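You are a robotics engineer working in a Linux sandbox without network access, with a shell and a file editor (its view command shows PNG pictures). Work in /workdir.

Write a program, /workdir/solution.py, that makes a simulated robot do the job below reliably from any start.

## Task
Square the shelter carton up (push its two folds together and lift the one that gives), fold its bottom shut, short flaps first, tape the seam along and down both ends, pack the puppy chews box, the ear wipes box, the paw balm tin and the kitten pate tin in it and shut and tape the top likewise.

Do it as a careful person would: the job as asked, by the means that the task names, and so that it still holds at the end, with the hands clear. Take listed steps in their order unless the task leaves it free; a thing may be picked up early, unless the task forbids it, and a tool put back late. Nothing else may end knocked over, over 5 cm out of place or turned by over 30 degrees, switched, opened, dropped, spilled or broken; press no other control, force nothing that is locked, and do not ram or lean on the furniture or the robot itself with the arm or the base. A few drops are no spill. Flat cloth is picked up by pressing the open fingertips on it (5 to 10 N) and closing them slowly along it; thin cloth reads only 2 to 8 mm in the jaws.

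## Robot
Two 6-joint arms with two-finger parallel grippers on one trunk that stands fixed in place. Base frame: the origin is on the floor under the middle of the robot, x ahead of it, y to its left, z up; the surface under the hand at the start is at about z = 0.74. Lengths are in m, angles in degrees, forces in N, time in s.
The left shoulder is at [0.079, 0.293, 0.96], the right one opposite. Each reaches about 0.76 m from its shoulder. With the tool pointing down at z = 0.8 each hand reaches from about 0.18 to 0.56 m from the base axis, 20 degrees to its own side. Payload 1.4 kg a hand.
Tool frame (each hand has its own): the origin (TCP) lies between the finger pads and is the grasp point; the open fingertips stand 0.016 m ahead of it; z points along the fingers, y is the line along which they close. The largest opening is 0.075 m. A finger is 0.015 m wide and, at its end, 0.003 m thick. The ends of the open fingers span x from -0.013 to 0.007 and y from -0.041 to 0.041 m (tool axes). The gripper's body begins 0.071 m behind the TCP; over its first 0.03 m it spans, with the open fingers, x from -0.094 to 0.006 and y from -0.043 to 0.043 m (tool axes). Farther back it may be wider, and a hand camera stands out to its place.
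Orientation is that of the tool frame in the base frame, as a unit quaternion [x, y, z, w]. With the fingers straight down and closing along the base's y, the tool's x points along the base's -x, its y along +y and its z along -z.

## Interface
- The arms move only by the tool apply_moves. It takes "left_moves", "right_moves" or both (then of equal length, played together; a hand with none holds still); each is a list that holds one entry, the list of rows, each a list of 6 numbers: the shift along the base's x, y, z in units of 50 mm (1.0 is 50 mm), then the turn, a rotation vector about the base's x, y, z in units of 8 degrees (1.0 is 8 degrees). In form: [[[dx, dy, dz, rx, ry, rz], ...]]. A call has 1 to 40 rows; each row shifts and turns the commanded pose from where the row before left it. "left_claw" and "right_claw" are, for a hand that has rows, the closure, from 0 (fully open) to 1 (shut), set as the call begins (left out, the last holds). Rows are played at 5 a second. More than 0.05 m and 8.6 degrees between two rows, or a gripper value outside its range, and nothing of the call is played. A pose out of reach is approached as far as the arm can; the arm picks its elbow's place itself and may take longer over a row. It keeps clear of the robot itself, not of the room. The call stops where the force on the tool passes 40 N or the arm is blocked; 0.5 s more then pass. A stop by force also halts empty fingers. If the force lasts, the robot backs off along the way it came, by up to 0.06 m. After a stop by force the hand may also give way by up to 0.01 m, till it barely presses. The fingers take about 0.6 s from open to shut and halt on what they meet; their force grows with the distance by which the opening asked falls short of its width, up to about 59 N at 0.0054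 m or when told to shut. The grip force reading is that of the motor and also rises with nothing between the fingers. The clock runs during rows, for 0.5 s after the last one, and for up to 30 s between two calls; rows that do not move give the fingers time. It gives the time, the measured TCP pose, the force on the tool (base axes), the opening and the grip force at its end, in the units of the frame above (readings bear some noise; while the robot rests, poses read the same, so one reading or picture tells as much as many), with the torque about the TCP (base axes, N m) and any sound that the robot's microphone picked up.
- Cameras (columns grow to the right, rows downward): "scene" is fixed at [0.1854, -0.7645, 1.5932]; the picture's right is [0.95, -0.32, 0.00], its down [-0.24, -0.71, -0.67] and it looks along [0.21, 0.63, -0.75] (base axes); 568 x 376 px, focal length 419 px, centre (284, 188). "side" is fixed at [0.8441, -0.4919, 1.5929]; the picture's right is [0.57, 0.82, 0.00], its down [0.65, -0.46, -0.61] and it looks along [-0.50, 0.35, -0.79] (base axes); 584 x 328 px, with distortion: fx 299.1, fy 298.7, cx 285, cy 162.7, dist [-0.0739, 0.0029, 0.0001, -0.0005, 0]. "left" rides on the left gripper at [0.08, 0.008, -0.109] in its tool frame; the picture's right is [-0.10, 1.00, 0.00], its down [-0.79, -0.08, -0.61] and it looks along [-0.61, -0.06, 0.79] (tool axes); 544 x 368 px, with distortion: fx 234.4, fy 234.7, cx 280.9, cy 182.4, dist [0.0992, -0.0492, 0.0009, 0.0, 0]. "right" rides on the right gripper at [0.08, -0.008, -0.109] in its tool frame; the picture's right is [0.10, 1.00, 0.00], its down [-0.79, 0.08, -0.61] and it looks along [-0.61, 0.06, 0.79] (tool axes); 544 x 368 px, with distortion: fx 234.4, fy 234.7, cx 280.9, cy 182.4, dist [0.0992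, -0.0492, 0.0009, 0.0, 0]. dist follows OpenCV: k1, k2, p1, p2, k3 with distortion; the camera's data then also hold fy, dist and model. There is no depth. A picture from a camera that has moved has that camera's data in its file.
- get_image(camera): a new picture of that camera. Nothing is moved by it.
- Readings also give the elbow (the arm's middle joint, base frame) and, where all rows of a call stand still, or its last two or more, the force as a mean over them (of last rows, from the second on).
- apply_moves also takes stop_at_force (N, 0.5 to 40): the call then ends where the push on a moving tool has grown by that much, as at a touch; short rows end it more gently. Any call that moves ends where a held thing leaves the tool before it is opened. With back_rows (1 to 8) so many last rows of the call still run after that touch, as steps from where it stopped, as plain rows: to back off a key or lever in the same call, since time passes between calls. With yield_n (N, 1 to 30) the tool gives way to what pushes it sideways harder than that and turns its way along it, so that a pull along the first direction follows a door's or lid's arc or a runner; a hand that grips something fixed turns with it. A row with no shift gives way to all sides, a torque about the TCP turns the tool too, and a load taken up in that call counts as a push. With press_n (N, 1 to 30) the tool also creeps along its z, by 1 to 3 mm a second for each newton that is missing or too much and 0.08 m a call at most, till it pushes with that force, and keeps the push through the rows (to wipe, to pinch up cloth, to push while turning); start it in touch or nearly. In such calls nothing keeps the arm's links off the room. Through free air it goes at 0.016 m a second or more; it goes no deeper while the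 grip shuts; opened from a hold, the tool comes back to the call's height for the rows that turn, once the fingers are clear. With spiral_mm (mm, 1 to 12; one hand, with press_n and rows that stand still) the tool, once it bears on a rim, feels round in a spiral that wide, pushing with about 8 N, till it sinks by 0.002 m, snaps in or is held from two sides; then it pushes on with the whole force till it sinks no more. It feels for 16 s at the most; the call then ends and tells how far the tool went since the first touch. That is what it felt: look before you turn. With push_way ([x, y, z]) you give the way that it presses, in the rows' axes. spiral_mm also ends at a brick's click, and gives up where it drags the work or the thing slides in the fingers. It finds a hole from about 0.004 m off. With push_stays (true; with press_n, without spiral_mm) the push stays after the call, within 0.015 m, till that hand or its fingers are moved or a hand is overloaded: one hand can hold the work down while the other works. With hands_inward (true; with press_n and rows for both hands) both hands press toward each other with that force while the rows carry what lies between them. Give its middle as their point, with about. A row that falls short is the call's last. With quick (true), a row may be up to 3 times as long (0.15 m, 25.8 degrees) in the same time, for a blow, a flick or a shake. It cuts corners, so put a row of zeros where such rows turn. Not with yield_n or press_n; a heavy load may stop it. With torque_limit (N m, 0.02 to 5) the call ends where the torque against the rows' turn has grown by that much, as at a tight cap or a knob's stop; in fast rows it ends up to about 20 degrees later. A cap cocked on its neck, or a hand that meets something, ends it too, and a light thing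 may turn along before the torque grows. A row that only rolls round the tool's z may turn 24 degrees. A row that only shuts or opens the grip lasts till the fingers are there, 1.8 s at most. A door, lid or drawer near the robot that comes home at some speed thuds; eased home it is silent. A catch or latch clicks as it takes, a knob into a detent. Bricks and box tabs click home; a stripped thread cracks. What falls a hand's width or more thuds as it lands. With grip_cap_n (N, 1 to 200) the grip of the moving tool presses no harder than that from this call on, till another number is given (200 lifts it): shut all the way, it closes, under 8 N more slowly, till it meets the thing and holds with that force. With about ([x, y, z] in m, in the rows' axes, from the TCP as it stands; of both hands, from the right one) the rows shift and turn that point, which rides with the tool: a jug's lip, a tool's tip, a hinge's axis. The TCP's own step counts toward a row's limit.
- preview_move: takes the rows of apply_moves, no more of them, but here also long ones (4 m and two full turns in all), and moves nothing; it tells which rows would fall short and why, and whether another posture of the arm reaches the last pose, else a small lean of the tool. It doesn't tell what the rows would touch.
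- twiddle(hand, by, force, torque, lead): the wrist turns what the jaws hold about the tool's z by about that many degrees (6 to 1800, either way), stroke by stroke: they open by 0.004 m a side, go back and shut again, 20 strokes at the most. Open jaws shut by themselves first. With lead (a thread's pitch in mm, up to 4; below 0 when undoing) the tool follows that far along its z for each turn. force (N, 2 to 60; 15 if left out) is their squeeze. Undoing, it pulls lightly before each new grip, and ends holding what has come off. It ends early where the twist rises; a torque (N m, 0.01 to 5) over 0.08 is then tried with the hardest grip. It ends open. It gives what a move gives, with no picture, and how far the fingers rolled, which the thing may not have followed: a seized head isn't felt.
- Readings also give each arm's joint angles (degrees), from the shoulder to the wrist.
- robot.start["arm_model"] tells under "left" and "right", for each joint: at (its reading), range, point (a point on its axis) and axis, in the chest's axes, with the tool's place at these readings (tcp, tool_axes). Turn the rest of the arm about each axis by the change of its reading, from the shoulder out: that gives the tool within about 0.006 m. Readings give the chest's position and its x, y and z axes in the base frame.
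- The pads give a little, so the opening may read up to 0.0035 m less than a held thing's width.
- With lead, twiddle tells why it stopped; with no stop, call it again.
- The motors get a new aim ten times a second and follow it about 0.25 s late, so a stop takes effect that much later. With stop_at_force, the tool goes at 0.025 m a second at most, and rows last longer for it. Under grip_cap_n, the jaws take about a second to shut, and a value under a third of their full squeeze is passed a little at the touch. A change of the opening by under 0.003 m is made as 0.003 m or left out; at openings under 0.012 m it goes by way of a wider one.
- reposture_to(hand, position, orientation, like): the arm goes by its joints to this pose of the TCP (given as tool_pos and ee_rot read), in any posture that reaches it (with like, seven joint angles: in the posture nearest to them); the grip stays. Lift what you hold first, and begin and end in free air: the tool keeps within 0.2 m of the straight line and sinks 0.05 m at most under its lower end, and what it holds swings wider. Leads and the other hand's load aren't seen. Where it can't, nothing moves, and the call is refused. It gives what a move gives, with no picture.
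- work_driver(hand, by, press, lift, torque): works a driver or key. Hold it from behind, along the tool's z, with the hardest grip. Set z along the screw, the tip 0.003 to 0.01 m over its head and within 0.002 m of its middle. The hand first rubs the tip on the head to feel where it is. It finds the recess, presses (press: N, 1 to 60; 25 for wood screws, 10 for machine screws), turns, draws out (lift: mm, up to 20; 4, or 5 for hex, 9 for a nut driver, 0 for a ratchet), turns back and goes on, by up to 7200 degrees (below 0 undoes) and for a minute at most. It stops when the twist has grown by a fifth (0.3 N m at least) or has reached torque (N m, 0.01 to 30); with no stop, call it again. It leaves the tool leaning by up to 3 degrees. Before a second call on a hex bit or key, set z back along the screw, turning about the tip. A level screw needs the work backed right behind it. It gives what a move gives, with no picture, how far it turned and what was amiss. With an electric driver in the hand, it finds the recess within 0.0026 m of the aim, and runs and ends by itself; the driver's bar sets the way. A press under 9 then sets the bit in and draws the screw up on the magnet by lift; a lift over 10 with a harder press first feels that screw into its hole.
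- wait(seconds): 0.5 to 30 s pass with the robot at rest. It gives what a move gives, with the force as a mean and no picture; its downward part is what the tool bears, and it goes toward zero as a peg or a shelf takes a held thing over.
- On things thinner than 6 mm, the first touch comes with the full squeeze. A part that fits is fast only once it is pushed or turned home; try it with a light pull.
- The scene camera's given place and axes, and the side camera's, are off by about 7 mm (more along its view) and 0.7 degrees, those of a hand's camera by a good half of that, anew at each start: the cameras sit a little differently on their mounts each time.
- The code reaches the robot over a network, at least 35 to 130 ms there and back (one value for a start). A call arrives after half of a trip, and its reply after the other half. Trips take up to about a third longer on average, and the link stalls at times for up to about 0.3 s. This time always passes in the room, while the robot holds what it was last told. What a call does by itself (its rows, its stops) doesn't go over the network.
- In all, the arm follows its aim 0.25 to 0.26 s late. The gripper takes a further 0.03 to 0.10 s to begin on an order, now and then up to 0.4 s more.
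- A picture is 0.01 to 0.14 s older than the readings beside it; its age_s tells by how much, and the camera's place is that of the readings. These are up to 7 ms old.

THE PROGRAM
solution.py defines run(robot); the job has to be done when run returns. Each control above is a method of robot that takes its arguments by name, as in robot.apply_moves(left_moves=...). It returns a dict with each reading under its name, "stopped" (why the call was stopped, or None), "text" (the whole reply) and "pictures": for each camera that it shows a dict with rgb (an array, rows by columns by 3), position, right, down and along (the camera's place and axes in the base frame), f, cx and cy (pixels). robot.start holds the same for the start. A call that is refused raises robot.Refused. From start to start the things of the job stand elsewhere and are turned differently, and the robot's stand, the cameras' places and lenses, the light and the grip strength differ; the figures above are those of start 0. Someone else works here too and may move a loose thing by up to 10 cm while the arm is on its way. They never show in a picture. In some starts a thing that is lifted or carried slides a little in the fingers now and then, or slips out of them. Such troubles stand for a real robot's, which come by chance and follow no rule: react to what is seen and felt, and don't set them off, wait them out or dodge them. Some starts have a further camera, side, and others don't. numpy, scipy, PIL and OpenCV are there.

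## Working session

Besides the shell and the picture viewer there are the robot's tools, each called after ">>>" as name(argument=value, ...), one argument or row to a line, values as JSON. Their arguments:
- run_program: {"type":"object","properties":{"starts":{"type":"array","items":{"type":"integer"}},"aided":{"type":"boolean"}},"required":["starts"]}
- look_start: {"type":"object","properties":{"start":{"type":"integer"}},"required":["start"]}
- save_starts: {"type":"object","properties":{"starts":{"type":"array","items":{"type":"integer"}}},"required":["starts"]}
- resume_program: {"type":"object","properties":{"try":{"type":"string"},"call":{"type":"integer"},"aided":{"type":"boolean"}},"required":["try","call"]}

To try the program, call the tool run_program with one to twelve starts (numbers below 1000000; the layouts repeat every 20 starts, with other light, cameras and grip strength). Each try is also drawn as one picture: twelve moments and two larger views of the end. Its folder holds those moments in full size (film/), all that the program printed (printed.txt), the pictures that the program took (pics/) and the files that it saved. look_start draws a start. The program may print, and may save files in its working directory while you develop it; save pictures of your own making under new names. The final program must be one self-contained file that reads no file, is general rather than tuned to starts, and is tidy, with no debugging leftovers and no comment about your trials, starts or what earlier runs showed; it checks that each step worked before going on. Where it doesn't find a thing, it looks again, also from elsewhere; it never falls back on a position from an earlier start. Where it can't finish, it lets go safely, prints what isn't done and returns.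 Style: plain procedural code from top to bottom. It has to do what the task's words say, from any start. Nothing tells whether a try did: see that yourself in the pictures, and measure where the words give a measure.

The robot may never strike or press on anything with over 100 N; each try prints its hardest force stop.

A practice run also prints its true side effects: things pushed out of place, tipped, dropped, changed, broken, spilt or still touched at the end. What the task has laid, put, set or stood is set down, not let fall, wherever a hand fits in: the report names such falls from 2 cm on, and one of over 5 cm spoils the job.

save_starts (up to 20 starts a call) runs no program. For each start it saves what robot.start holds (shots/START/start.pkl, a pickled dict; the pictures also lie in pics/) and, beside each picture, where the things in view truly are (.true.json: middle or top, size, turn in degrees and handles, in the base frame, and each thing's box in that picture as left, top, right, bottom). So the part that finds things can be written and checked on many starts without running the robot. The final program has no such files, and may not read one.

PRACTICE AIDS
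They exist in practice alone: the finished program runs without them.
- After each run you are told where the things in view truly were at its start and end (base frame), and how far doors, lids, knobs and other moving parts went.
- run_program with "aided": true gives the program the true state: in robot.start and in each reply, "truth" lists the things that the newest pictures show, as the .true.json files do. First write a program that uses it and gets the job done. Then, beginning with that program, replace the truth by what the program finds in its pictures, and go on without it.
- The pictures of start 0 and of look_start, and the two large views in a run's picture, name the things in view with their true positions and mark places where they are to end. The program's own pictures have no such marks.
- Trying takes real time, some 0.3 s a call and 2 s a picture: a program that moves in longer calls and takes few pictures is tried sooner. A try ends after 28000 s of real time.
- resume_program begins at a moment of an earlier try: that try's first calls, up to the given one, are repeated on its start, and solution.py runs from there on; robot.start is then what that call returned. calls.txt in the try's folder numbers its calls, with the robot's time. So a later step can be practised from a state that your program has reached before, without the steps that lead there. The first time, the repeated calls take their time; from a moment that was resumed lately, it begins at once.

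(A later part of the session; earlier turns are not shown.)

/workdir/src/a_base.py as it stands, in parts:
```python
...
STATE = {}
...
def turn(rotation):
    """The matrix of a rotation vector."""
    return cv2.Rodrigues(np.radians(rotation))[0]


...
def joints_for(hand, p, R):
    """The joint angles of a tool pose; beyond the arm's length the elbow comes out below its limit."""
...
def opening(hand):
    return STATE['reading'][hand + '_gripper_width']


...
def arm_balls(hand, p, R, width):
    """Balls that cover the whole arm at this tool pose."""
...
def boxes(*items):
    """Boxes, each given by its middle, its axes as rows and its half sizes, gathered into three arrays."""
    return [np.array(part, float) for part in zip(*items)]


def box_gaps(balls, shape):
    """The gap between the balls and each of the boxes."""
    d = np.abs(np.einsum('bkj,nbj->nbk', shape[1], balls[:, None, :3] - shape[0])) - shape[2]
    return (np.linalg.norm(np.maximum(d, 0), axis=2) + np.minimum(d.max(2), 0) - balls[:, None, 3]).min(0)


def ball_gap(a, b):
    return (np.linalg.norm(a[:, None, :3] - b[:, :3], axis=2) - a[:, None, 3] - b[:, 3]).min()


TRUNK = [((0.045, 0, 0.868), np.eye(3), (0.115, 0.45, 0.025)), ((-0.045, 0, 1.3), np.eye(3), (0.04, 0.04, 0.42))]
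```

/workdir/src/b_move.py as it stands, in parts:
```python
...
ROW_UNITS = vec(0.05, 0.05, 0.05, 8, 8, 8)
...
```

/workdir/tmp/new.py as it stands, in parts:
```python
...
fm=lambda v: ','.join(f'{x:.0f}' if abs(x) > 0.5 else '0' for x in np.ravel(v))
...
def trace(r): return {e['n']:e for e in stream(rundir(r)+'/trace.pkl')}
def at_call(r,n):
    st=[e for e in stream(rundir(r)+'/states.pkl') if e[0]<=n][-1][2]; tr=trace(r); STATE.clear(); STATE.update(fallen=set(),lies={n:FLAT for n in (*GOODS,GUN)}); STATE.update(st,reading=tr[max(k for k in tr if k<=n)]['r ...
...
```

```bash
cd /workdir && cat src/d_survey.py
```

```text
# ---------------------------------------------------------------- first look and calibration

def best_place(evidence, parts, yaws, rim):
    """The middle and axes at which the parts' footprint covers most of the evidence and its rim least."""
    size = int((np.linalg.norm(np.vstack(parts)[:, :2], axis=1).max() + rim) / CELL) + 2
    best = (-np.inf,)
    for yaw in yaws:
        footprint = np.zeros((2 * size + 1,) * 2, np.float32)
        for corners in parts:
            cells = (corners @ turn(yaw * Z).T)[:, 1::-1] / CELL + size
            cv2.fillConvexPoly(footprint, cv2.convexHull(cells.round().astype(np.int32)), 1)
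        kernel = (2 * footprint - cv2.dilate(footprint, disc(rim))) / footprint.sum()
        score = cv2.filter2D(evidence.astype(np.float32), -1, kernel, borderType=cv2.BORDER_CONSTANT)
        cell = np.unravel_index(score.argmax(), score.shape)
        if score[cell] > best[0]:
            best = (score[cell], vec(*GRID[cell], TABLE), turn(yaw * Z))
    return best[1:]


def find_flat_carton(pics):
    card, seen = top_view(pics, 0.008, 'card')
    blank = block(vec(HALF_LENGTH + HALF_WIDTH, HALF_HEIGHT + FLAP, 0))
    middle, axes = best_place((card - 0.3) * (seen > 0), [blank], range(-150, -29, 3), 0.025)
    return dict(middle=middle + (CARD + HALF_WIDTH * sin(2)) * Z, axes=axes, shear=2.0, bottom=np.zeros(4), top=np.zeros(4))


def furniture(edge, axes):
    """Boxes for the table and for the boards that lean at the back of its work strip."""
    leaning = turn(-17 * Y) @ axes
    return [(edge + 0.5 * axes[0] - 0.04 * Z, axes, (0.5, 1.5, 0.04)), (edge + 0.368 * axes[0] + 0.1 * leaning[0], leaning, (0.1, 1.5, 0.32))]


def find_table(pics, near):
    """Finds the table's front edge before a point."""
    table, card, seen = top_view(pics, 0.0, 'table', 'card')
    distance = np.linalg.norm(GRID - near[:2], axis=2)
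    used = (seen > 0) & (distance < 0.75) & (GRID[..., 1] > near[1] - 0.25)
    on_table = np.clip(table + card * (distance < 0.2), 0, 1)[used] - 0.4
    candidates = []
    for yaw in range(-55, 56):
        strip = ((GRID[used] - near[:2]) @ [cos(yaw), sin(yaw)] + 0.3) / CELL
        profile = np.bincount(np.clip(strip, 0, 60).astype(int), on_table, 61)[1:60]
        contrast = np.convolve(profile, np.r_[np.ones(10), -np.ones(10)], 'valid')
        candidates.append((contrast.max(), yaw, (contrast.argmax() + 11) * CELL - 0.3))
    _, yaw, offset = max(candidates)
    axes = turn(yaw * Z).T
    edge = vec(near[0], near[1], TABLE) + offset * axes[0]
    STATE.update(edge=edge, inward=axes[0], room=furniture(edge, axes))


def survey_poses(hand, target, count):
    """Poses from which the hand's camera sees target, with postures as unlike each other as can be."""
    dice = np.random.default_rng(1)
    other, shape = body(OTHER[hand], *tool(OTHER[hand])), boxes(*obstacles())
    postures = []
    for _ in range(4000):
        way = unit(dice.normal(size=3))
        if way[2] > 0.55:
            pose = viewing(target + way * dice.uniform(0.26, 0.4), target, dice.normal(size=3))
            q = motor_angles(hand, *pose)
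            if margin(q) > 12 and abs(q[0] - 25) < 50:
                balls = arm_balls(hand, *pose, 0.0)
                if min(box_gaps(balls, shape).min(), ball_gap(balls, other)) > 0.045 and balls[:, 2].min() > TABLE + 0.12:
                    postures.append(q)
    if len(postures) < count:
        raise Failed(f'the {hand} hand finds no room to look around')
    postures = np.array(postures)
    chosen = [postures[0]]
    while len(chosen) < count:
        unlike = np.min([np.linalg.norm((postures - q) / postures.std(0), axis=1) for q in chosen], 0)
        chosen.append(postures[unlike.argmax()])
    return [true_pose(hand, q) for q in sorted(chosen, key=lambda q: q[5])]


def features(pic):
    """Lines of sight, in the camera's axes, and descriptions of the landmarks that a picture shows."""
    keys, descriptions = cv2.SIFT_create(contrastThreshold=0.02).detectAndCompute(cv2.cvtColor(pic['rgb'], cv2.COLOR_RGB2GRAY), None)
    sight = rays(pic, np.array([key.pt for key in keys]) - 0.25)
    clear = ~robot_before(pic, sight, np.full(len(sight), 2.0))
    return sight[clear] @ pic['eye'][1], np.sqrt(descriptions[clear] / descriptions[clear].sum(1, keepdims=True))


def shared_landmarks(pics):
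    """Landmarks that two pictures show: the numbers of both pictures and both lines of sight."""
    found, rows = [features(pic) for pic in pics], []
    for i, j in itertools.combinations(range(len(pics)), 2):
        unlike = np.sqrt(np.maximum(2 - 2 * found[i][1] @ found[j][1].T, 0))
        best, second = np.argsort(unlike, 1)[:, :2].T
        own = np.arange(len(best))
        sure = own[(unlike[own, best] < 0.75 * unlike[own, second]) & (unlike.argmin(0)[best] == own)]
        rows += [(i, j, *found[i][0][k], *found[j][0][best[k]]) for k in sure[::1 + len(sure) // 60]]
    return np.array(rows)


def landmark_misfit(eyes, landmarks):
    """By how many pixels the two lines of sight to each landmark miss each other."""
    places, axes = (np.array(part) for part in zip(*eyes))
    i, j = landmarks[:, :2].astype(int).T
    first, second = np.einsum('nab,nb->na', axes[i], landmarks[:, 2:5]), np.einsum('nab,nb->na', axes[j], landmarks[:, 5:])
    normal_i, normal_j = np.cross(places[j] - places[i], first), np.cross(places[j] - places[i], second)
    return 234 * (normal_i * second).sum(1) / np.sqrt((normal_i ** 2 + normal_j ** 2).sum(1) + 1e-8)


def calibrate(pics):
    """Fits the arms' joint offsets and the cameras' mounts to the landmarks and the flat carton in the pictures."""
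    arm_spread = np.r_[[0.5] * 3, [3.0] * 3, [0.003] * 3, 0.003, 0.005, 0.008, [0.4] * 3]
    eye_spreads = [np.repeat((0.0006, 0.1) if pic['name'] in SIDE else (0.008, 0.7), 3) for pic in pics]
    spread = np.concatenate([arm_spread, arm_spread, (0.03, 0.03, 5), *eye_spreads])
    homes = {hand: joints_for(hand, *read_pose(hand, STATE['robot'].start)) for hand in SIDE}
    sags = {hand: droop(hand, q) for hand, q in homes.items()}
    rides = {}
    for k, pic in enumerate(pics):
        if pic['name'] in SIDE:
            q = pic['joints'][pic['name']]
            p, R = chain(pic['name'], q)[:2]
            rides[k] = (q + droop(pic['name'], q), R.T @ (pic['told'][0] - p), R.T @ pic['told'][1])

    def arms_of(x):
        """The readings are nearly right at the start pose, so the shift takes back what the offsets do there."""
        return {hand: dict(offsets=part[:6], mount=part[9:],
                           shift=part[6:9] + chain(hand, homes[hand])[0] - chain(hand, homes[hand] + sags[hand] + part[:6])[0])
                for hand, part in zip(SIDE, (x[:15], x[15:30]))}

    def seen_with(x):
        arms, out = arms_of(x), []
        for k, pic in enumerate(pics):
            eye = pic['told']
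            if k in rides:
                arm, (q, place, axes) = arms[pic['name']], rides[k]
                p, R = chain(pic['name'], q + arm['offsets'])[:2]
                eye = nudged(p + arm['shift'] + R @ place, R @ axes, arm['mount'])
            out.append(dict(pic, eye=nudged(*eye, x[33 + 6 * k:39 + 6 * k])))
        return out

    def misfit(x):
        views, shape = seen_with(x), panels(shifted(carton, x[30:33]))
        rims = [outline_misfit(pic, shape, match) / 2 for pic, match in zip(views, matches)]
        return np.concatenate([landmark_misfit([pic['eye'] for pic in views], landmarks), *rims]) / blur

    landmarks, carton, matches, x = shared_landmarks(pics), STATE['carton'], [], np.zeros(len(spread))
    for blur in (12, 6, 3, 1.5):
        x = solve(misfit, x, spread, 2, trust=0.1)
    carton = find_flat_carton(seen_with(x))
    for blur, reach in ((2, 14), (1.5, 10), (1, 7), (0.7, 5), (0.5, 4)):
        matches = [match_outline(pic, panels(shifted(carton, x[30:33])), reach) for pic in seen_with(x)]
        x = solve(misfit, x, spread, 2, trust=0.3)
    STATE['arms'], STATE['carton'] = arms_of(x), shifted(carton, x[30:33])
    STATE['mounts'].update({pic['name']: x[33 + 6 * k:39 + 6 * k] for k, pic in enumerate(pics)})
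    STATE['mounts'].update({hand: arm['mount'] for hand, arm in STATE['arms'].items()})
    return np.mean(np.abs(misfit(x)) < 2)
```

```bash
cd /workdir && cat > /tmp/t.py <<'E'
exec(open('/workdir/tmp/new.py').read())
for r,ns in (('082_45',(29,31,33)),('082_67',(536,537,538))):
    tr=trace(r)
    for n in ns:
        e=tr[n]; print(r,n,len(e['k']['right_moves'][0]),[v[:260] for k,v in e['r'].items() if 'out of reach' in k],fm(e['r']['right_joint angles']),fm(np.array(e['r']['right_tool_pos'])*1000))
    n=ns[0]; at_call(r,n-1); p,R=STATE['aim']['right']; o=[]
    for row in np.array(tr[n]['k']['right_moves'][0])*ROW_UNITS:
        p,R=p+row[:3],turn(row[3:])@R; b=arm_balls('right',p,R,opening('right')); o.append(f"{fm(joints_for('right',p,R))} T{box_gaps(b,boxes(*TRUNK)).min()*1000:.0f} L{ball_gap(b,arm_balls('left',*STATE['aim']['left'],opening('left')))*1000:.0f}")
    print('\n'.join(o[:12]))
E
python3 /tmp/t.py; grep -A32 "^## 20 put" runs/082_start67/log.txt | cut -c1-90; grep -E "^(31[6-9]|32[0-3]) " runs/082_start55/log.txt | cut -c1-70
```

```text
082_45 29 5 ["row 4 (row 4: the arm would meet the robot's body; short by 0.026 m and 5.0 degrees)"] 31,-29,0,140,46,107,7 249,-238,926
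082_45 31 3 ["row 2 (row 2: the arm would meet the robot's body; short by 0.024 m and 3.0 degrees)"] 32,-33,0,139,48,109,10 246,-239,942
082_45 33 2 ["row 1 (row 1: the arm would meet the robot's body; short by 0.015 m and 1.0 degrees)"] 32,-35,0,138,51,110,10 243,-244,951
22,-10,131,40,101,-5 T78 L486
27,-20,136,43,104,1 T76 L467
31,-30,140,46,107,8 T72 L451
36,-39,145,49,111,14 T64 L443
41,-49,149,52,114,21 T46 L442
082_67 536 10 ['row 10 (row 10: joint 4 at its end (1 is at the shoulder); short by 0.008 m and 2.0 degrees)'] -42,76,0,26,82,69,-102 461,-633,791
082_67 537 2 ['row 2 (row 2: joint 4 at its end (1 is at the shoulder); short by 0.028 m and 7.0 degrees)'] -41,75,0,32,82,69,-101 448,-612,774
082_67 538 2 ['row 1 (row 1: joint 4 at its end (1 is at the shoulder); short by 0.009 m and 1.0 degrees)'] -41,74,0,33,82,69,-101 446,-612,780
-20,50,47,71,110,-75 T60 L217
-23,54,43,74,106,-78 T57 L225
-25,56,40,75,101,-81 T56 L232
-28,59,35,78,96,-84 T53 L239
-30,62,33,79,91,-87 T51 L244
-33,65,28,82,87,-90 T48 L251
-35,67,29,83,82,-93 T47 L256
-38,71,26,87,77,-96 T43 L260
-40,73,28,86,72,-99 T42 L263
-43,77,26,87,67,-103 T38 L268
## 20 put the tape gun back @526 t1114
527 travel |r 457,-601,935 F1,-3,0 w75
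## spot gun 0.80 err -2,-5 a-0
529 travel |r 457,-623,786 F-2,1,0 w64
##    *530 take_gun tape moved 19,-20,0
530 take_gun |r 489,-652,756 F-1,0,0
531 take_gun |r 490,-653,756 F0,-1,0 w0
532 take_gun |r 490,-655,757 F-1,1,0 w75
533 take_gun |r 458,-625,787 F1,-1,0
534 travel |r 502,-564,938 F-2,0,-1 w75
## spot gun 0.76 err -2,-8 a-0
536 travel |r 463,-621,775 F-2,2,0 w64
##    !536 travel right hand out of reach, approached as far as the arm can: row 10 (row
537 travel |r 449,-599,760 F-2,2,-1
##    !537 travel right hand out of reach, approached as far as the arm can: row 2 (row 
538 travel |r 447,-599,766 F1,0,0 w64
##    !538 travel right hand out of reach, approached as far as the arm can: row 1 (row 
539 travel |r 449,-588,748 F0,-5,14
540 travel |r 446,-607,769 F2,-2,-1 w64
541 travel |r 445,-607,769 F1,0,-1
542 take_gun |r 441,-599,748 F2,-2,2
##    !542 take_gun stopped: stopped in row 3 (right hand): the force on the tool passed i
543 take_gun |r 438,-597,750 F-3,3,9 w74
544 take_gun |r 458,-623,763 F2,-2,0
545 travel |r 522,-597,930 F3,-1,1 w75
546 travel |r 516,-587,939 F0,0,0
## spot gun 0.75 err -3,-4 a-0
548 travel |r 455,-611,770 F-1,2,0 w64
549 travel |r 458,-615,768 F-2,2,0
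550 take_gun |r 454,-609,747 F1,-3,7
##    !550 take_gun stopped: stopped in row 3 (right hand): the force on the tool passed i
551 take_gun |r 452,-607,748 F-6,5,8 w74
552 take_gun |r 459,-618,770 F2,-1,-1
317 pick |l 515,165,756 F0,0,0
318 pick |l 515,165,755 F1,0,0 w44
319 pick |l 513,165,799 F0,0,-1
320 travel |l 299,41,801 F1,-1,0
321 shift_good |l 299,41,764 F0,0,0
322 release |l 299,41,764 F0,0,0 w54
323 shift_good |l 302,41,813 F0,0,0
```

```bash
cd /workdir && wc -l src/*
```

```text
   269 src/a_base.py
   174 src/b_move.py
   235 src/c_see.py
   152 src/d_survey.py
   145 src/e_things.py
   192 src/f_look.py
   235 src/g_goods.py
    90 src/h_gun.py
   403 src/i_carton.py
   206 src/j_tape.py
    79 src/k_run.py
  2180 total
```

```bash
cd /workdir && cat src/a_base.py src/b_move.py
```

```text
"""Sets the shelter carton up, tapes its bottom, packs the four goods and tapes its top.

Lengths are in metres, angles in degrees. The arms are calibrated against their cameras first; from
then on all poses are true poses in the base frame, and only move() and tool() deal with the readings.
"""
import contextlib
import functools
import itertools
import math

import cv2
import numpy as np
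from scipy.spatial.transform import Rotation

X, Y, Z = np.eye(3)
SIDE = {'left': 1.0, 'right': -1.0}
OTHER = {'left': 'right', 'right': 'left'}
TABLE = 0.74
STATE = {}


class Failed(Exception):
    """A step could not be done."""


class NoPosture(Failed):
    """The arms cannot do a step where the things now are."""


class Slipped(Failed):
    """A thing has slipped out of the fingers."""


class Displaced(Failed):
    """The carton is no longer where it was seen."""


# ---------------------------------------------------------------- geometry

def vec(*values):
    return np.array(values, float)


def unit(v):
    return v / np.linalg.norm(v, axis=-1, keepdims=True)


def sin(angle):
    return math.sin(math.radians(angle))


def cos(angle):
    return math.cos(math.radians(angle))


def tan(angle):
    return math.tan(math.radians(angle))


def atan(y, x):
    return math.degrees(math.atan2(y, x))


def wrap(angle, period=360):
    return (angle + period / 2) % period - period / 2


def turn(rotation):
    """The matrix of a rotation vector."""
    return cv2.Rodrigues(np.radians(rotation))[0]


def turn_between(start, end):
    return np.degrees(Rotation.from_matrix(end @ start.T).as_rotvec())


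def frame(z, x):
    """Axes whose z is the given one and whose x lies nearest to the given one."""
    z = unit(z)
    x = unit(x - z * (x @ z))
    return np.column_stack([x, np.cross(z, x), z])


def nudged(p, R, change):
    """A pose shifted and turned in its own axes."""
    return p + R @ change[:3], R @ turn(change[3:])


def block(half, middle=0 * Z):
    return middle + half * np.array(list(itertools.product((-1, 1), repeat=3)))


def drum(radius, heights, middle=0 * Z):
    return middle + np.array([(radius * cos(a), radius * sin(a), z) for a in range(0, 360, 15) for z in heights])


def solve(misfit, x, spread, rounds, trust=1.0):
    """Robust least squares for unknowns that are expected within spread of zero."""
    for _ in range(rounds):
        r = misfit(x)
        J = np.stack([(misfit(x + 1e-3 * d) - r) / 1e-3 for d in np.diag(spread)], 1)
        weight = trust / (1 + r * r)
        x = x - spread * np.linalg.solve((J.T * weight) @ J + np.eye(len(x)), J.T @ (weight * r) + x / spread)
    return x


# ---------------------------------------------------------------- arm model

Q_LOW = vec(-148, -88, 25, -88, 2, -118)
Q_HIGH = vec(173, 118, 175, 88, 178, 118)
UPPER, FORE, FORE_UP, WRIST, HAND, CRANK, FINGER = 0.264, 0.245, 0.06, 0.0739, 0.1664, 0.044, 0.016
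SAG = vec(0, 0, 0, 0.45, 0.45, 0.45)
GIVE = vec(0.174, 0.174, 0.143, 4.18, 4.24, 5.21) + SAG


def chain(hand, q):
    """The tool's place and axes at these joint angles, with a point on each joint's axis and that axis."""
    s = SIDE[hand]
    root = vec(0.06, 0.3 * s, 0.96)
    R1 = turn(-s * q[0] * Z)
    R2 = R1 @ turn(q[1] * Y)
    R3 = R2 @ turn(q[2] * Y)
    R4 = R3 @ turn(q[3] * Y)
    R = R4 @ turn(-s * (q[4] - 90) * X) @ turn(-s * q[5] * Z)
    shoulder = root + 0.02 * R1[:, 0]
    elbow = shoulder + UPPER * R2[:, 2]
    wrist = elbow + R3 @ [-FORE_UP, 0, FORE]
    knuckle = wrist + WRIST * R4[:, 2]
    points = np.array([root, shoulder, elbow, wrist, knuckle, knuckle])
    axes = np.array([-s * Z, R1[:, 1], R1[:, 1], R1[:, 1], -s * R4[:, 0], -s * R[:, 2]])
    return knuckle + R @ [CRANK, 0, HAND], R, points, axes


def joints_for(hand, p, R):
    """The joint angles of a tool pose; beyond the arm's length the elbow comes out below its limit."""
    s = SIDE[hand]
    w = p - R @ [CRANK, 0, HAND] - [0.06, 0.3 * s, 0.96]
    swing = atan(w[1], w[0])
    R = turn(-swing * Z) @ R
    pitch = (atan(R[0, 2], R[2, 2]) + 30) % 360 - 30
    R = turn(-pitch * Y) @ R
    side = atan(-R[1, 2], R[2, 2])
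    R = turn(-side * X) @ R
    out, up = math.hypot(w[0], w[1]) - 0.02 - WRIST * sin(pitch), w[2] - WRIST * cos(pitch)
    fore = math.hypot(FORE, FORE_UP)
    stretch = (out * out + up * up - UPPER ** 2 - fore ** 2) / (2 * UPPER * fore)
    bend = math.degrees(math.acos(max(-1.0, min(1.0, stretch))))
    lift = atan(out, up) - atan(fore * sin(bend), UPPER + fore * cos(bend))
    elbow = bend + atan(FORE_UP, FORE)
    return vec(-s * swing, lift, elbow, pitch - lift - elbow, 90 - s * side, -s * atan(R[1, 0], R[0, 0]))


def joint_torques(links, forces):
    """The torques that forces, each given with its point, put on the joints."""
    return sum((links[3] * np.cross(point - links[2], force)).sum(1) for force, point in forces)


def droop(hand, q):
    """How far the wrist's joints sag under the gripper's weight, unseen by the readings."""
    links = chain(hand, q)
    motor = links[2][4] + 0.05 * SIDE[hand] * links[3][4]
    body = links[0] + links[1] @ [-0.04, 0, -0.1]
    return SAG * joint_torques(links, [(-4.6 * Z, motor), (-3.9 * Z, links[2][4]), (-6.9 * Z, body)]) * [1, 1, 1, 1, 1, 0]


def read_pose(hand, reading):
    return np.array(reading[hand + '_tool_pos']), Rotation.from_quat(reading[hand + '_ee_rot']).as_matrix()


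def motor_angles(hand, p, R):
    """The joint readings at which the tool truly has this pose."""
    arm = STATE['arms'][hand]
    q = joints_for(hand, p - arm['shift'], R)
    return q - arm['offsets'] - droop(hand, q)


def true_pose(hand, q):
    """The true pose of the tool at these joint readings."""
    arm = STATE['arms'][hand]
    q = q + arm['offsets']
    p, R = chain(hand, q + droop(hand, q))[:2]
    return p + arm['shift'], R


def tool(hand):
    """Where the tool is now; the load that keeps the joints off their aim also bends them unseen."""
    q, aim = (joints_for(hand, *pose) for pose in (read_pose(hand, STATE['reading']), STATE['aim'][hand]))
    return true_pose(hand, q + (q - aim) * SAG / (GIVE - SAG))


def fingertip(hand):
    p, R = tool(hand)
    return p + FINGER * R[:, 2]


def opening(hand):
    return STATE['reading'][hand + '_gripper_width']


def margin(q):
    """Degrees left to the nearest joint limit."""
    return min((q - Q_LOW).min(), (Q_HIGH - q).min())


def loaded(hand, p, R, forces):
    """The pose to aim at so that the soft arm stands at p, R while it exerts forces, each at its point."""
    shift = STATE['arms'][hand]['shift']
    q = joints_for(hand, p - shift, R)
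    if q[2] < Q_LOW[2]:
        return p, R
    p, R = chain(hand, q + GIVE * joint_torques(chain(hand, q), forces))[:2]
    return p + shift, R


def touch(hand, point, R, force=0 * Z):
    """The pose to aim at so that the fingertips press at point with this force."""
    return loaded(hand, point - FINGER * R[:, 2], R, [(force, point)])


# ---------------------------------------------------------------- free space

def balls_along(a, b, radius_a, radius_b, count):
    return np.linspace([*a, radius_a], [*b, radius_b], count)


@functools.lru_cache(None)
def hand_balls(width):
    """Balls (x, y, z, radius) that cover the gripper and its camera, in the tool's frame."""
    parts = [balls_along((-0.044, 0, -0.12), (-0.044, 0, -0.166), 0.031, 0.031, 3),
             balls_along((0, 0, -0.125), (0.06, 0, -0.12), 0.008, 0.008, 4), [(0.085, 0, -0.118, 0.02)]]
    for s in (-1, 1):
        end, root = s * (width / 2 + 0.002), s * (width / 2 + 0.022)
        parts += [balls_along((0.001, end, 0.004), (-0.005, root, -0.063), 0.005, 0.009, 6),
                  balls_along((-0.014, end, 0.004), (-0.08, root, -0.064), 0.005, 0.009, 7),
                  balls_along((-0.009, s * 0.028, -0.086), (-0.079, s * 0.028, -0.086), 0.018, 0.018, 4)]
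    return np.vstack(parts)


def placed(balls, p, R):
    return np.column_stack([balls[:, :3] @ R.T + p, balls[:, 3]])


def arm_balls(hand, p, R, width):
    """Balls that cover the whole arm at this tool pose."""
    _, _, (_, shoulder, elbow, wrist, knuckle, _), axes = chain(hand, joints_for(hand, p, R))
    fore = wrist - elbow
    bend = elbow + 0.095 * fore + 0.222 * np.cross(fore, axes[2])
    motor = 0.068 * SIDE[hand] * axes[4]
    return np.vstack([placed(hand_balls(round(width, 3)), p, R),
                      balls_along(shoulder, elbow, 0.04, 0.045, 6)[1:], balls_along(bend, wrist, 0.042, 0.038, 7),
                      balls_along(knuckle + motor / 2, knuckle + motor, 0.036, 0.036, 2)])


def boxes(*items):
    """Boxes, each given by its middle, its axes as rows and its half sizes, gathered into three arrays."""
    return [np.array(part, float) for part in zip(*items)]


def box_gaps(balls, shape):
    """The gap between the balls and each of the boxes."""
    d = np.abs(np.einsum('bkj,nbj->nbk', shape[1], balls[:, None, :3] - shape[0])) - shape[2]
    return (np.linalg.norm(np.maximum(d, 0), axis=2) + np.minimum(d.max(2), 0) - balls[:, None, 3]).min(0)


def ball_gap(a, b):
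    return (np.linalg.norm(a[:, None, :3] - b[:, :3], axis=2) - a[:, None, 3] - b[:, 3]).min()


TRUNK = [((0.045, 0, 0.868), np.eye(3), (0.115, 0.45, 0.025)), ((-0.045, 0, 1.3), np.eye(3), (0.04, 0.04, 0.42))]


# ---------------------------------------------------------------- moving

REST = vec(-55, 0, 85, 70, 90, 0)
ROW_UNITS = vec(0.05, 0.05, 0.05, 8, 8, 8)
EMPTY = np.zeros((0, 4))


def play(rows, options):
    """Makes one call to the robot and keeps track of the hands' aims; tells whether all rows were played in full."""
    reading = STATE['reading'] = STATE['robot'].apply_moves(**options, **{f'{hand}_moves': [rows[hand]] for hand in rows})
    through = not reading['stopped'] and not any('out of reach' in key for key in reading)
    for hand in rows:
        p, R = STATE['aim'][hand]
        for row in np.array(rows[hand]) * ROW_UNITS:
            p, R = p + row[:3], turn(row[3:]) @ R
        if not through:
            p, R = read_pose(hand, reading)
            p, R = touch(hand, p + FINGER * R[:, 2], R, -np.array(reading[hand + '_contact_force']))
            STATE['doubt'][hand] = 1
        STATE['aim'][hand] = p, R
    return through


def holds(hand, width):
    return opening(hand) > width - 0.007 and STATE['reading'][hand + '_grip_force'] > 3


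def move(ways, step=0.03, swing=7.0, pause=0, claw=None, **options):
    """Leads the hands through their lists of poses, in step with each other; tells whether they got through."""
    aims = {hand: [STATE['aim'][hand]] for hand in ways}
    for hand, way in ways.items():
        for pose in way:
            q = motor_angles(hand, *pose)
            if margin(q) < -15:
                raise NoPosture(f'the {hand} hand cannot reach its next pose')
            aims[hand].append(chain(hand, np.clip(q, Q_LOW + 0.5, Q_HIGH - 0.5))[:2])
    legs = {hand: [np.r_[b[0] - a[0], turn_between(a[1], b[1])] for a, b in zip(way, way[1:])]
            for hand, way in aims.items()}
    rows = {hand: [] for hand in ways}
    for together in zip(*legs.values()):
        count = 1 + int(max(max(np.linalg.norm(leg[:3]) / step, np.linalg.norm(leg[3:]) / swing) for leg in together))
        for hand, leg in zip(legs, together):
            rows[hand] += [(leg / count / ROW_UNITS).tolist()] * count
    for hand in ways:
        rows[hand] += [[0.0] * 6] * pause
        if claw is not None:
            options[hand + '_claw'] = claw
    through = all(play({hand: rows[hand][first:first + 40] for hand in ways}, options)
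                  for first in range(0, max(map(len, rows.values())), 40))
    load = STATE['load']
    if load and not holds(load['hand'], load['width']):
        raise Slipped(f"the {load['name']} slips out of the fingers")
    return through


def claw_for(width):
    return 1 - min(width / 0.075, 1.0)


def grip(hand, claw, pause=3, **options):
    move({hand: []}, pause=pause, claw=claw, **options)


def take_up(hand, name, width, balls):
    """Notes that a hand has gripped a thing, which these balls cover."""
    p, R = tool(hand)
    STATE['held'][hand] = placed(balls, -R.T @ p, R.T)
    STATE['load'] = dict(hand=hand, name=name, width=width, origin=(p, R), place=STATE['things'].pop(name))


def release(spare):
    """Opens the fingers by this much on what they hold."""
    load, STATE['load'] = STATE['load'], None
    STATE['held'][load['hand']] = EMPTY
    grip(load['hand'], claw_for(max(load['width'], opening(load['hand'])) + spare))


def body(hand, p, R, width=0.0):
    """Balls that cover the arm and what it holds."""
    return np.vstack([arm_balls(hand, p, R, max(width, opening(hand))), placed(STATE['held'][hand], p, R)])


def route(hand, goal, width):
    """A free way by the joints from the hand's present aim to a pose, on which the fingers may open this wide.

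    The wrist stays in front of the shoulder's upright axis, and the fingers never point straight up."""
    start, end = joints_for(hand, *STATE['aim'][hand]), motor_angles(hand, *goal)
    other, shape = body(OTHER[hand], *tool(OTHER[hand])), boxes(*obstacles())

    def gaps(q):
        balls = body(hand, *true_pose(hand, q), width)
        root, shoulder, *_, knuckle = chain(hand, q)[2]
        return np.r_[box_gaps(balls, shape), ball_gap(balls, other), (knuckle - root) @ unit(shoulder - root) - 0.03, sin(q[1:4].sum() / 2) - 0.3]

    def line(corners, pace):
        return np.vstack([np.linspace(a, b, int(np.abs(b - a).max() / pace) + 2)[1:] for a, b in zip(corners, corners[1:])])

    ends = np.minimum(gaps(start), gaps(end))
    dice = np.random.default_rng(0)
    for attempt in range(1500):
        need = np.minimum(ends - 0.004, 0.035 if attempt < 500 else 0.015)
        shares = np.sort(dice.random((min(attempt, 1 + attempt // 300 % 2), 6)), 0)
        corners = start + (end - start) * shares + dice.normal(0, 6 + attempt % 300 / 12, shares.shape)
        corners = [start, *np.clip(corners, Q_LOW + 8, Q_HIGH - 8), end]
        if all((gaps(q) >= need).all() for q in itertools.chain(corners[1:-1], line(corners, 4))):
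            return [true_pose(hand, q) for q in line(corners, 11)]
    raise Failed(f'the {hand} hand finds no free way')


def refine_aim(hand):
    """After a stop the robot's aim is known only roughly; it is averaged from where the hand comes to rest in free air."""
    (p, R), (place, axes), share = STATE['aim'][hand], read_pose(hand, STATE['reading']), STATE['doubt'][hand]
    STATE['aim'][hand] = p + share * (place - p), turn(share * turn_between(R, axes)) @ R
    STATE['doubt'][hand] = share / (1 + share) * (share > 0.15)


def travel(hand, goal, claw=None):
    """Takes a hand through free air to a pose; fingers that are to be shut there are shut first."""
    if claw == 1 and opening(hand) > 0.01:
        grip(hand, 1, grip_cap_n=200)
    for _ in range(3):
        through = move({hand: route(hand, goal, 0 if claw is None else 0.075 * (1 - claw))}, step=0.045, swing=8.4, claw=claw)
        if through and STATE['doubt'][hand] and not len(STATE['held'][hand]):
            refine_aim(hand)
            move({hand: [goal]})
        p, R = tool(hand)
        if through or np.linalg.norm(p - goal[0]) < 0.012:
            return
        move({hand: [(p + 0.02 * (X + Z), R)]})
    raise Failed(f'the {hand} hand was stopped on its way')


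def rest(hand):
    if np.abs(joints_for(hand, *STATE['aim'][hand]) - REST).max() > 1:
        travel(hand, true_pose(hand, REST))


def aimed_arm(hand, pose, width=0.0):
    """Balls that cover the arm where the robot itself reckons it to be when it is aimed at a pose."""
    return arm_balls(hand, *chain(hand, motor_angles(hand, *pose))[:2], width)


def freedom(hand, pose, width=0.0):
    """How freely the arm can be aimed at a pose: by its joint limits, and by the distance that it keeps from its trunk."""
    score = margin(motor_angles(hand, *pose)) / 8
    return score if score < 0 else min(score, (box_gaps(aimed_arm(hand, pose, width), boxes(*TRUNK)).min() - 0.014) / 0.012)


def ease(hand, poses, width=0.0, things=()):
    """How well a hand can take all these poses: 1 or more with room to spare, below 0 not at all."""
    others, worst = boxes(*TRUNK, *STATE['room'], *things), np.inf
    for p, R in poses:
        worst = min(worst, freedom(hand, (p, R), width))
        if worst < 0:
            break
        balls = arm_balls(hand, p, R, width)
        worst = min(worst, box_gaps(balls[np.linalg.norm(balls[:, :3] - p, axis=1) > 0.05], others).min() / 0.008)
    return worst


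def choose(options, score, what):
    """The first of the options that scores 1, else the best that is possible at all."""
    best, best_score = None, 0.1
    for option in options:
        value = score(option)
        if value >= 1:
            return option
        if value > best_score:
            best, best_score = option, value
    if best is None:
        raise NoPosture(f'no posture to {what}')
    return best
```

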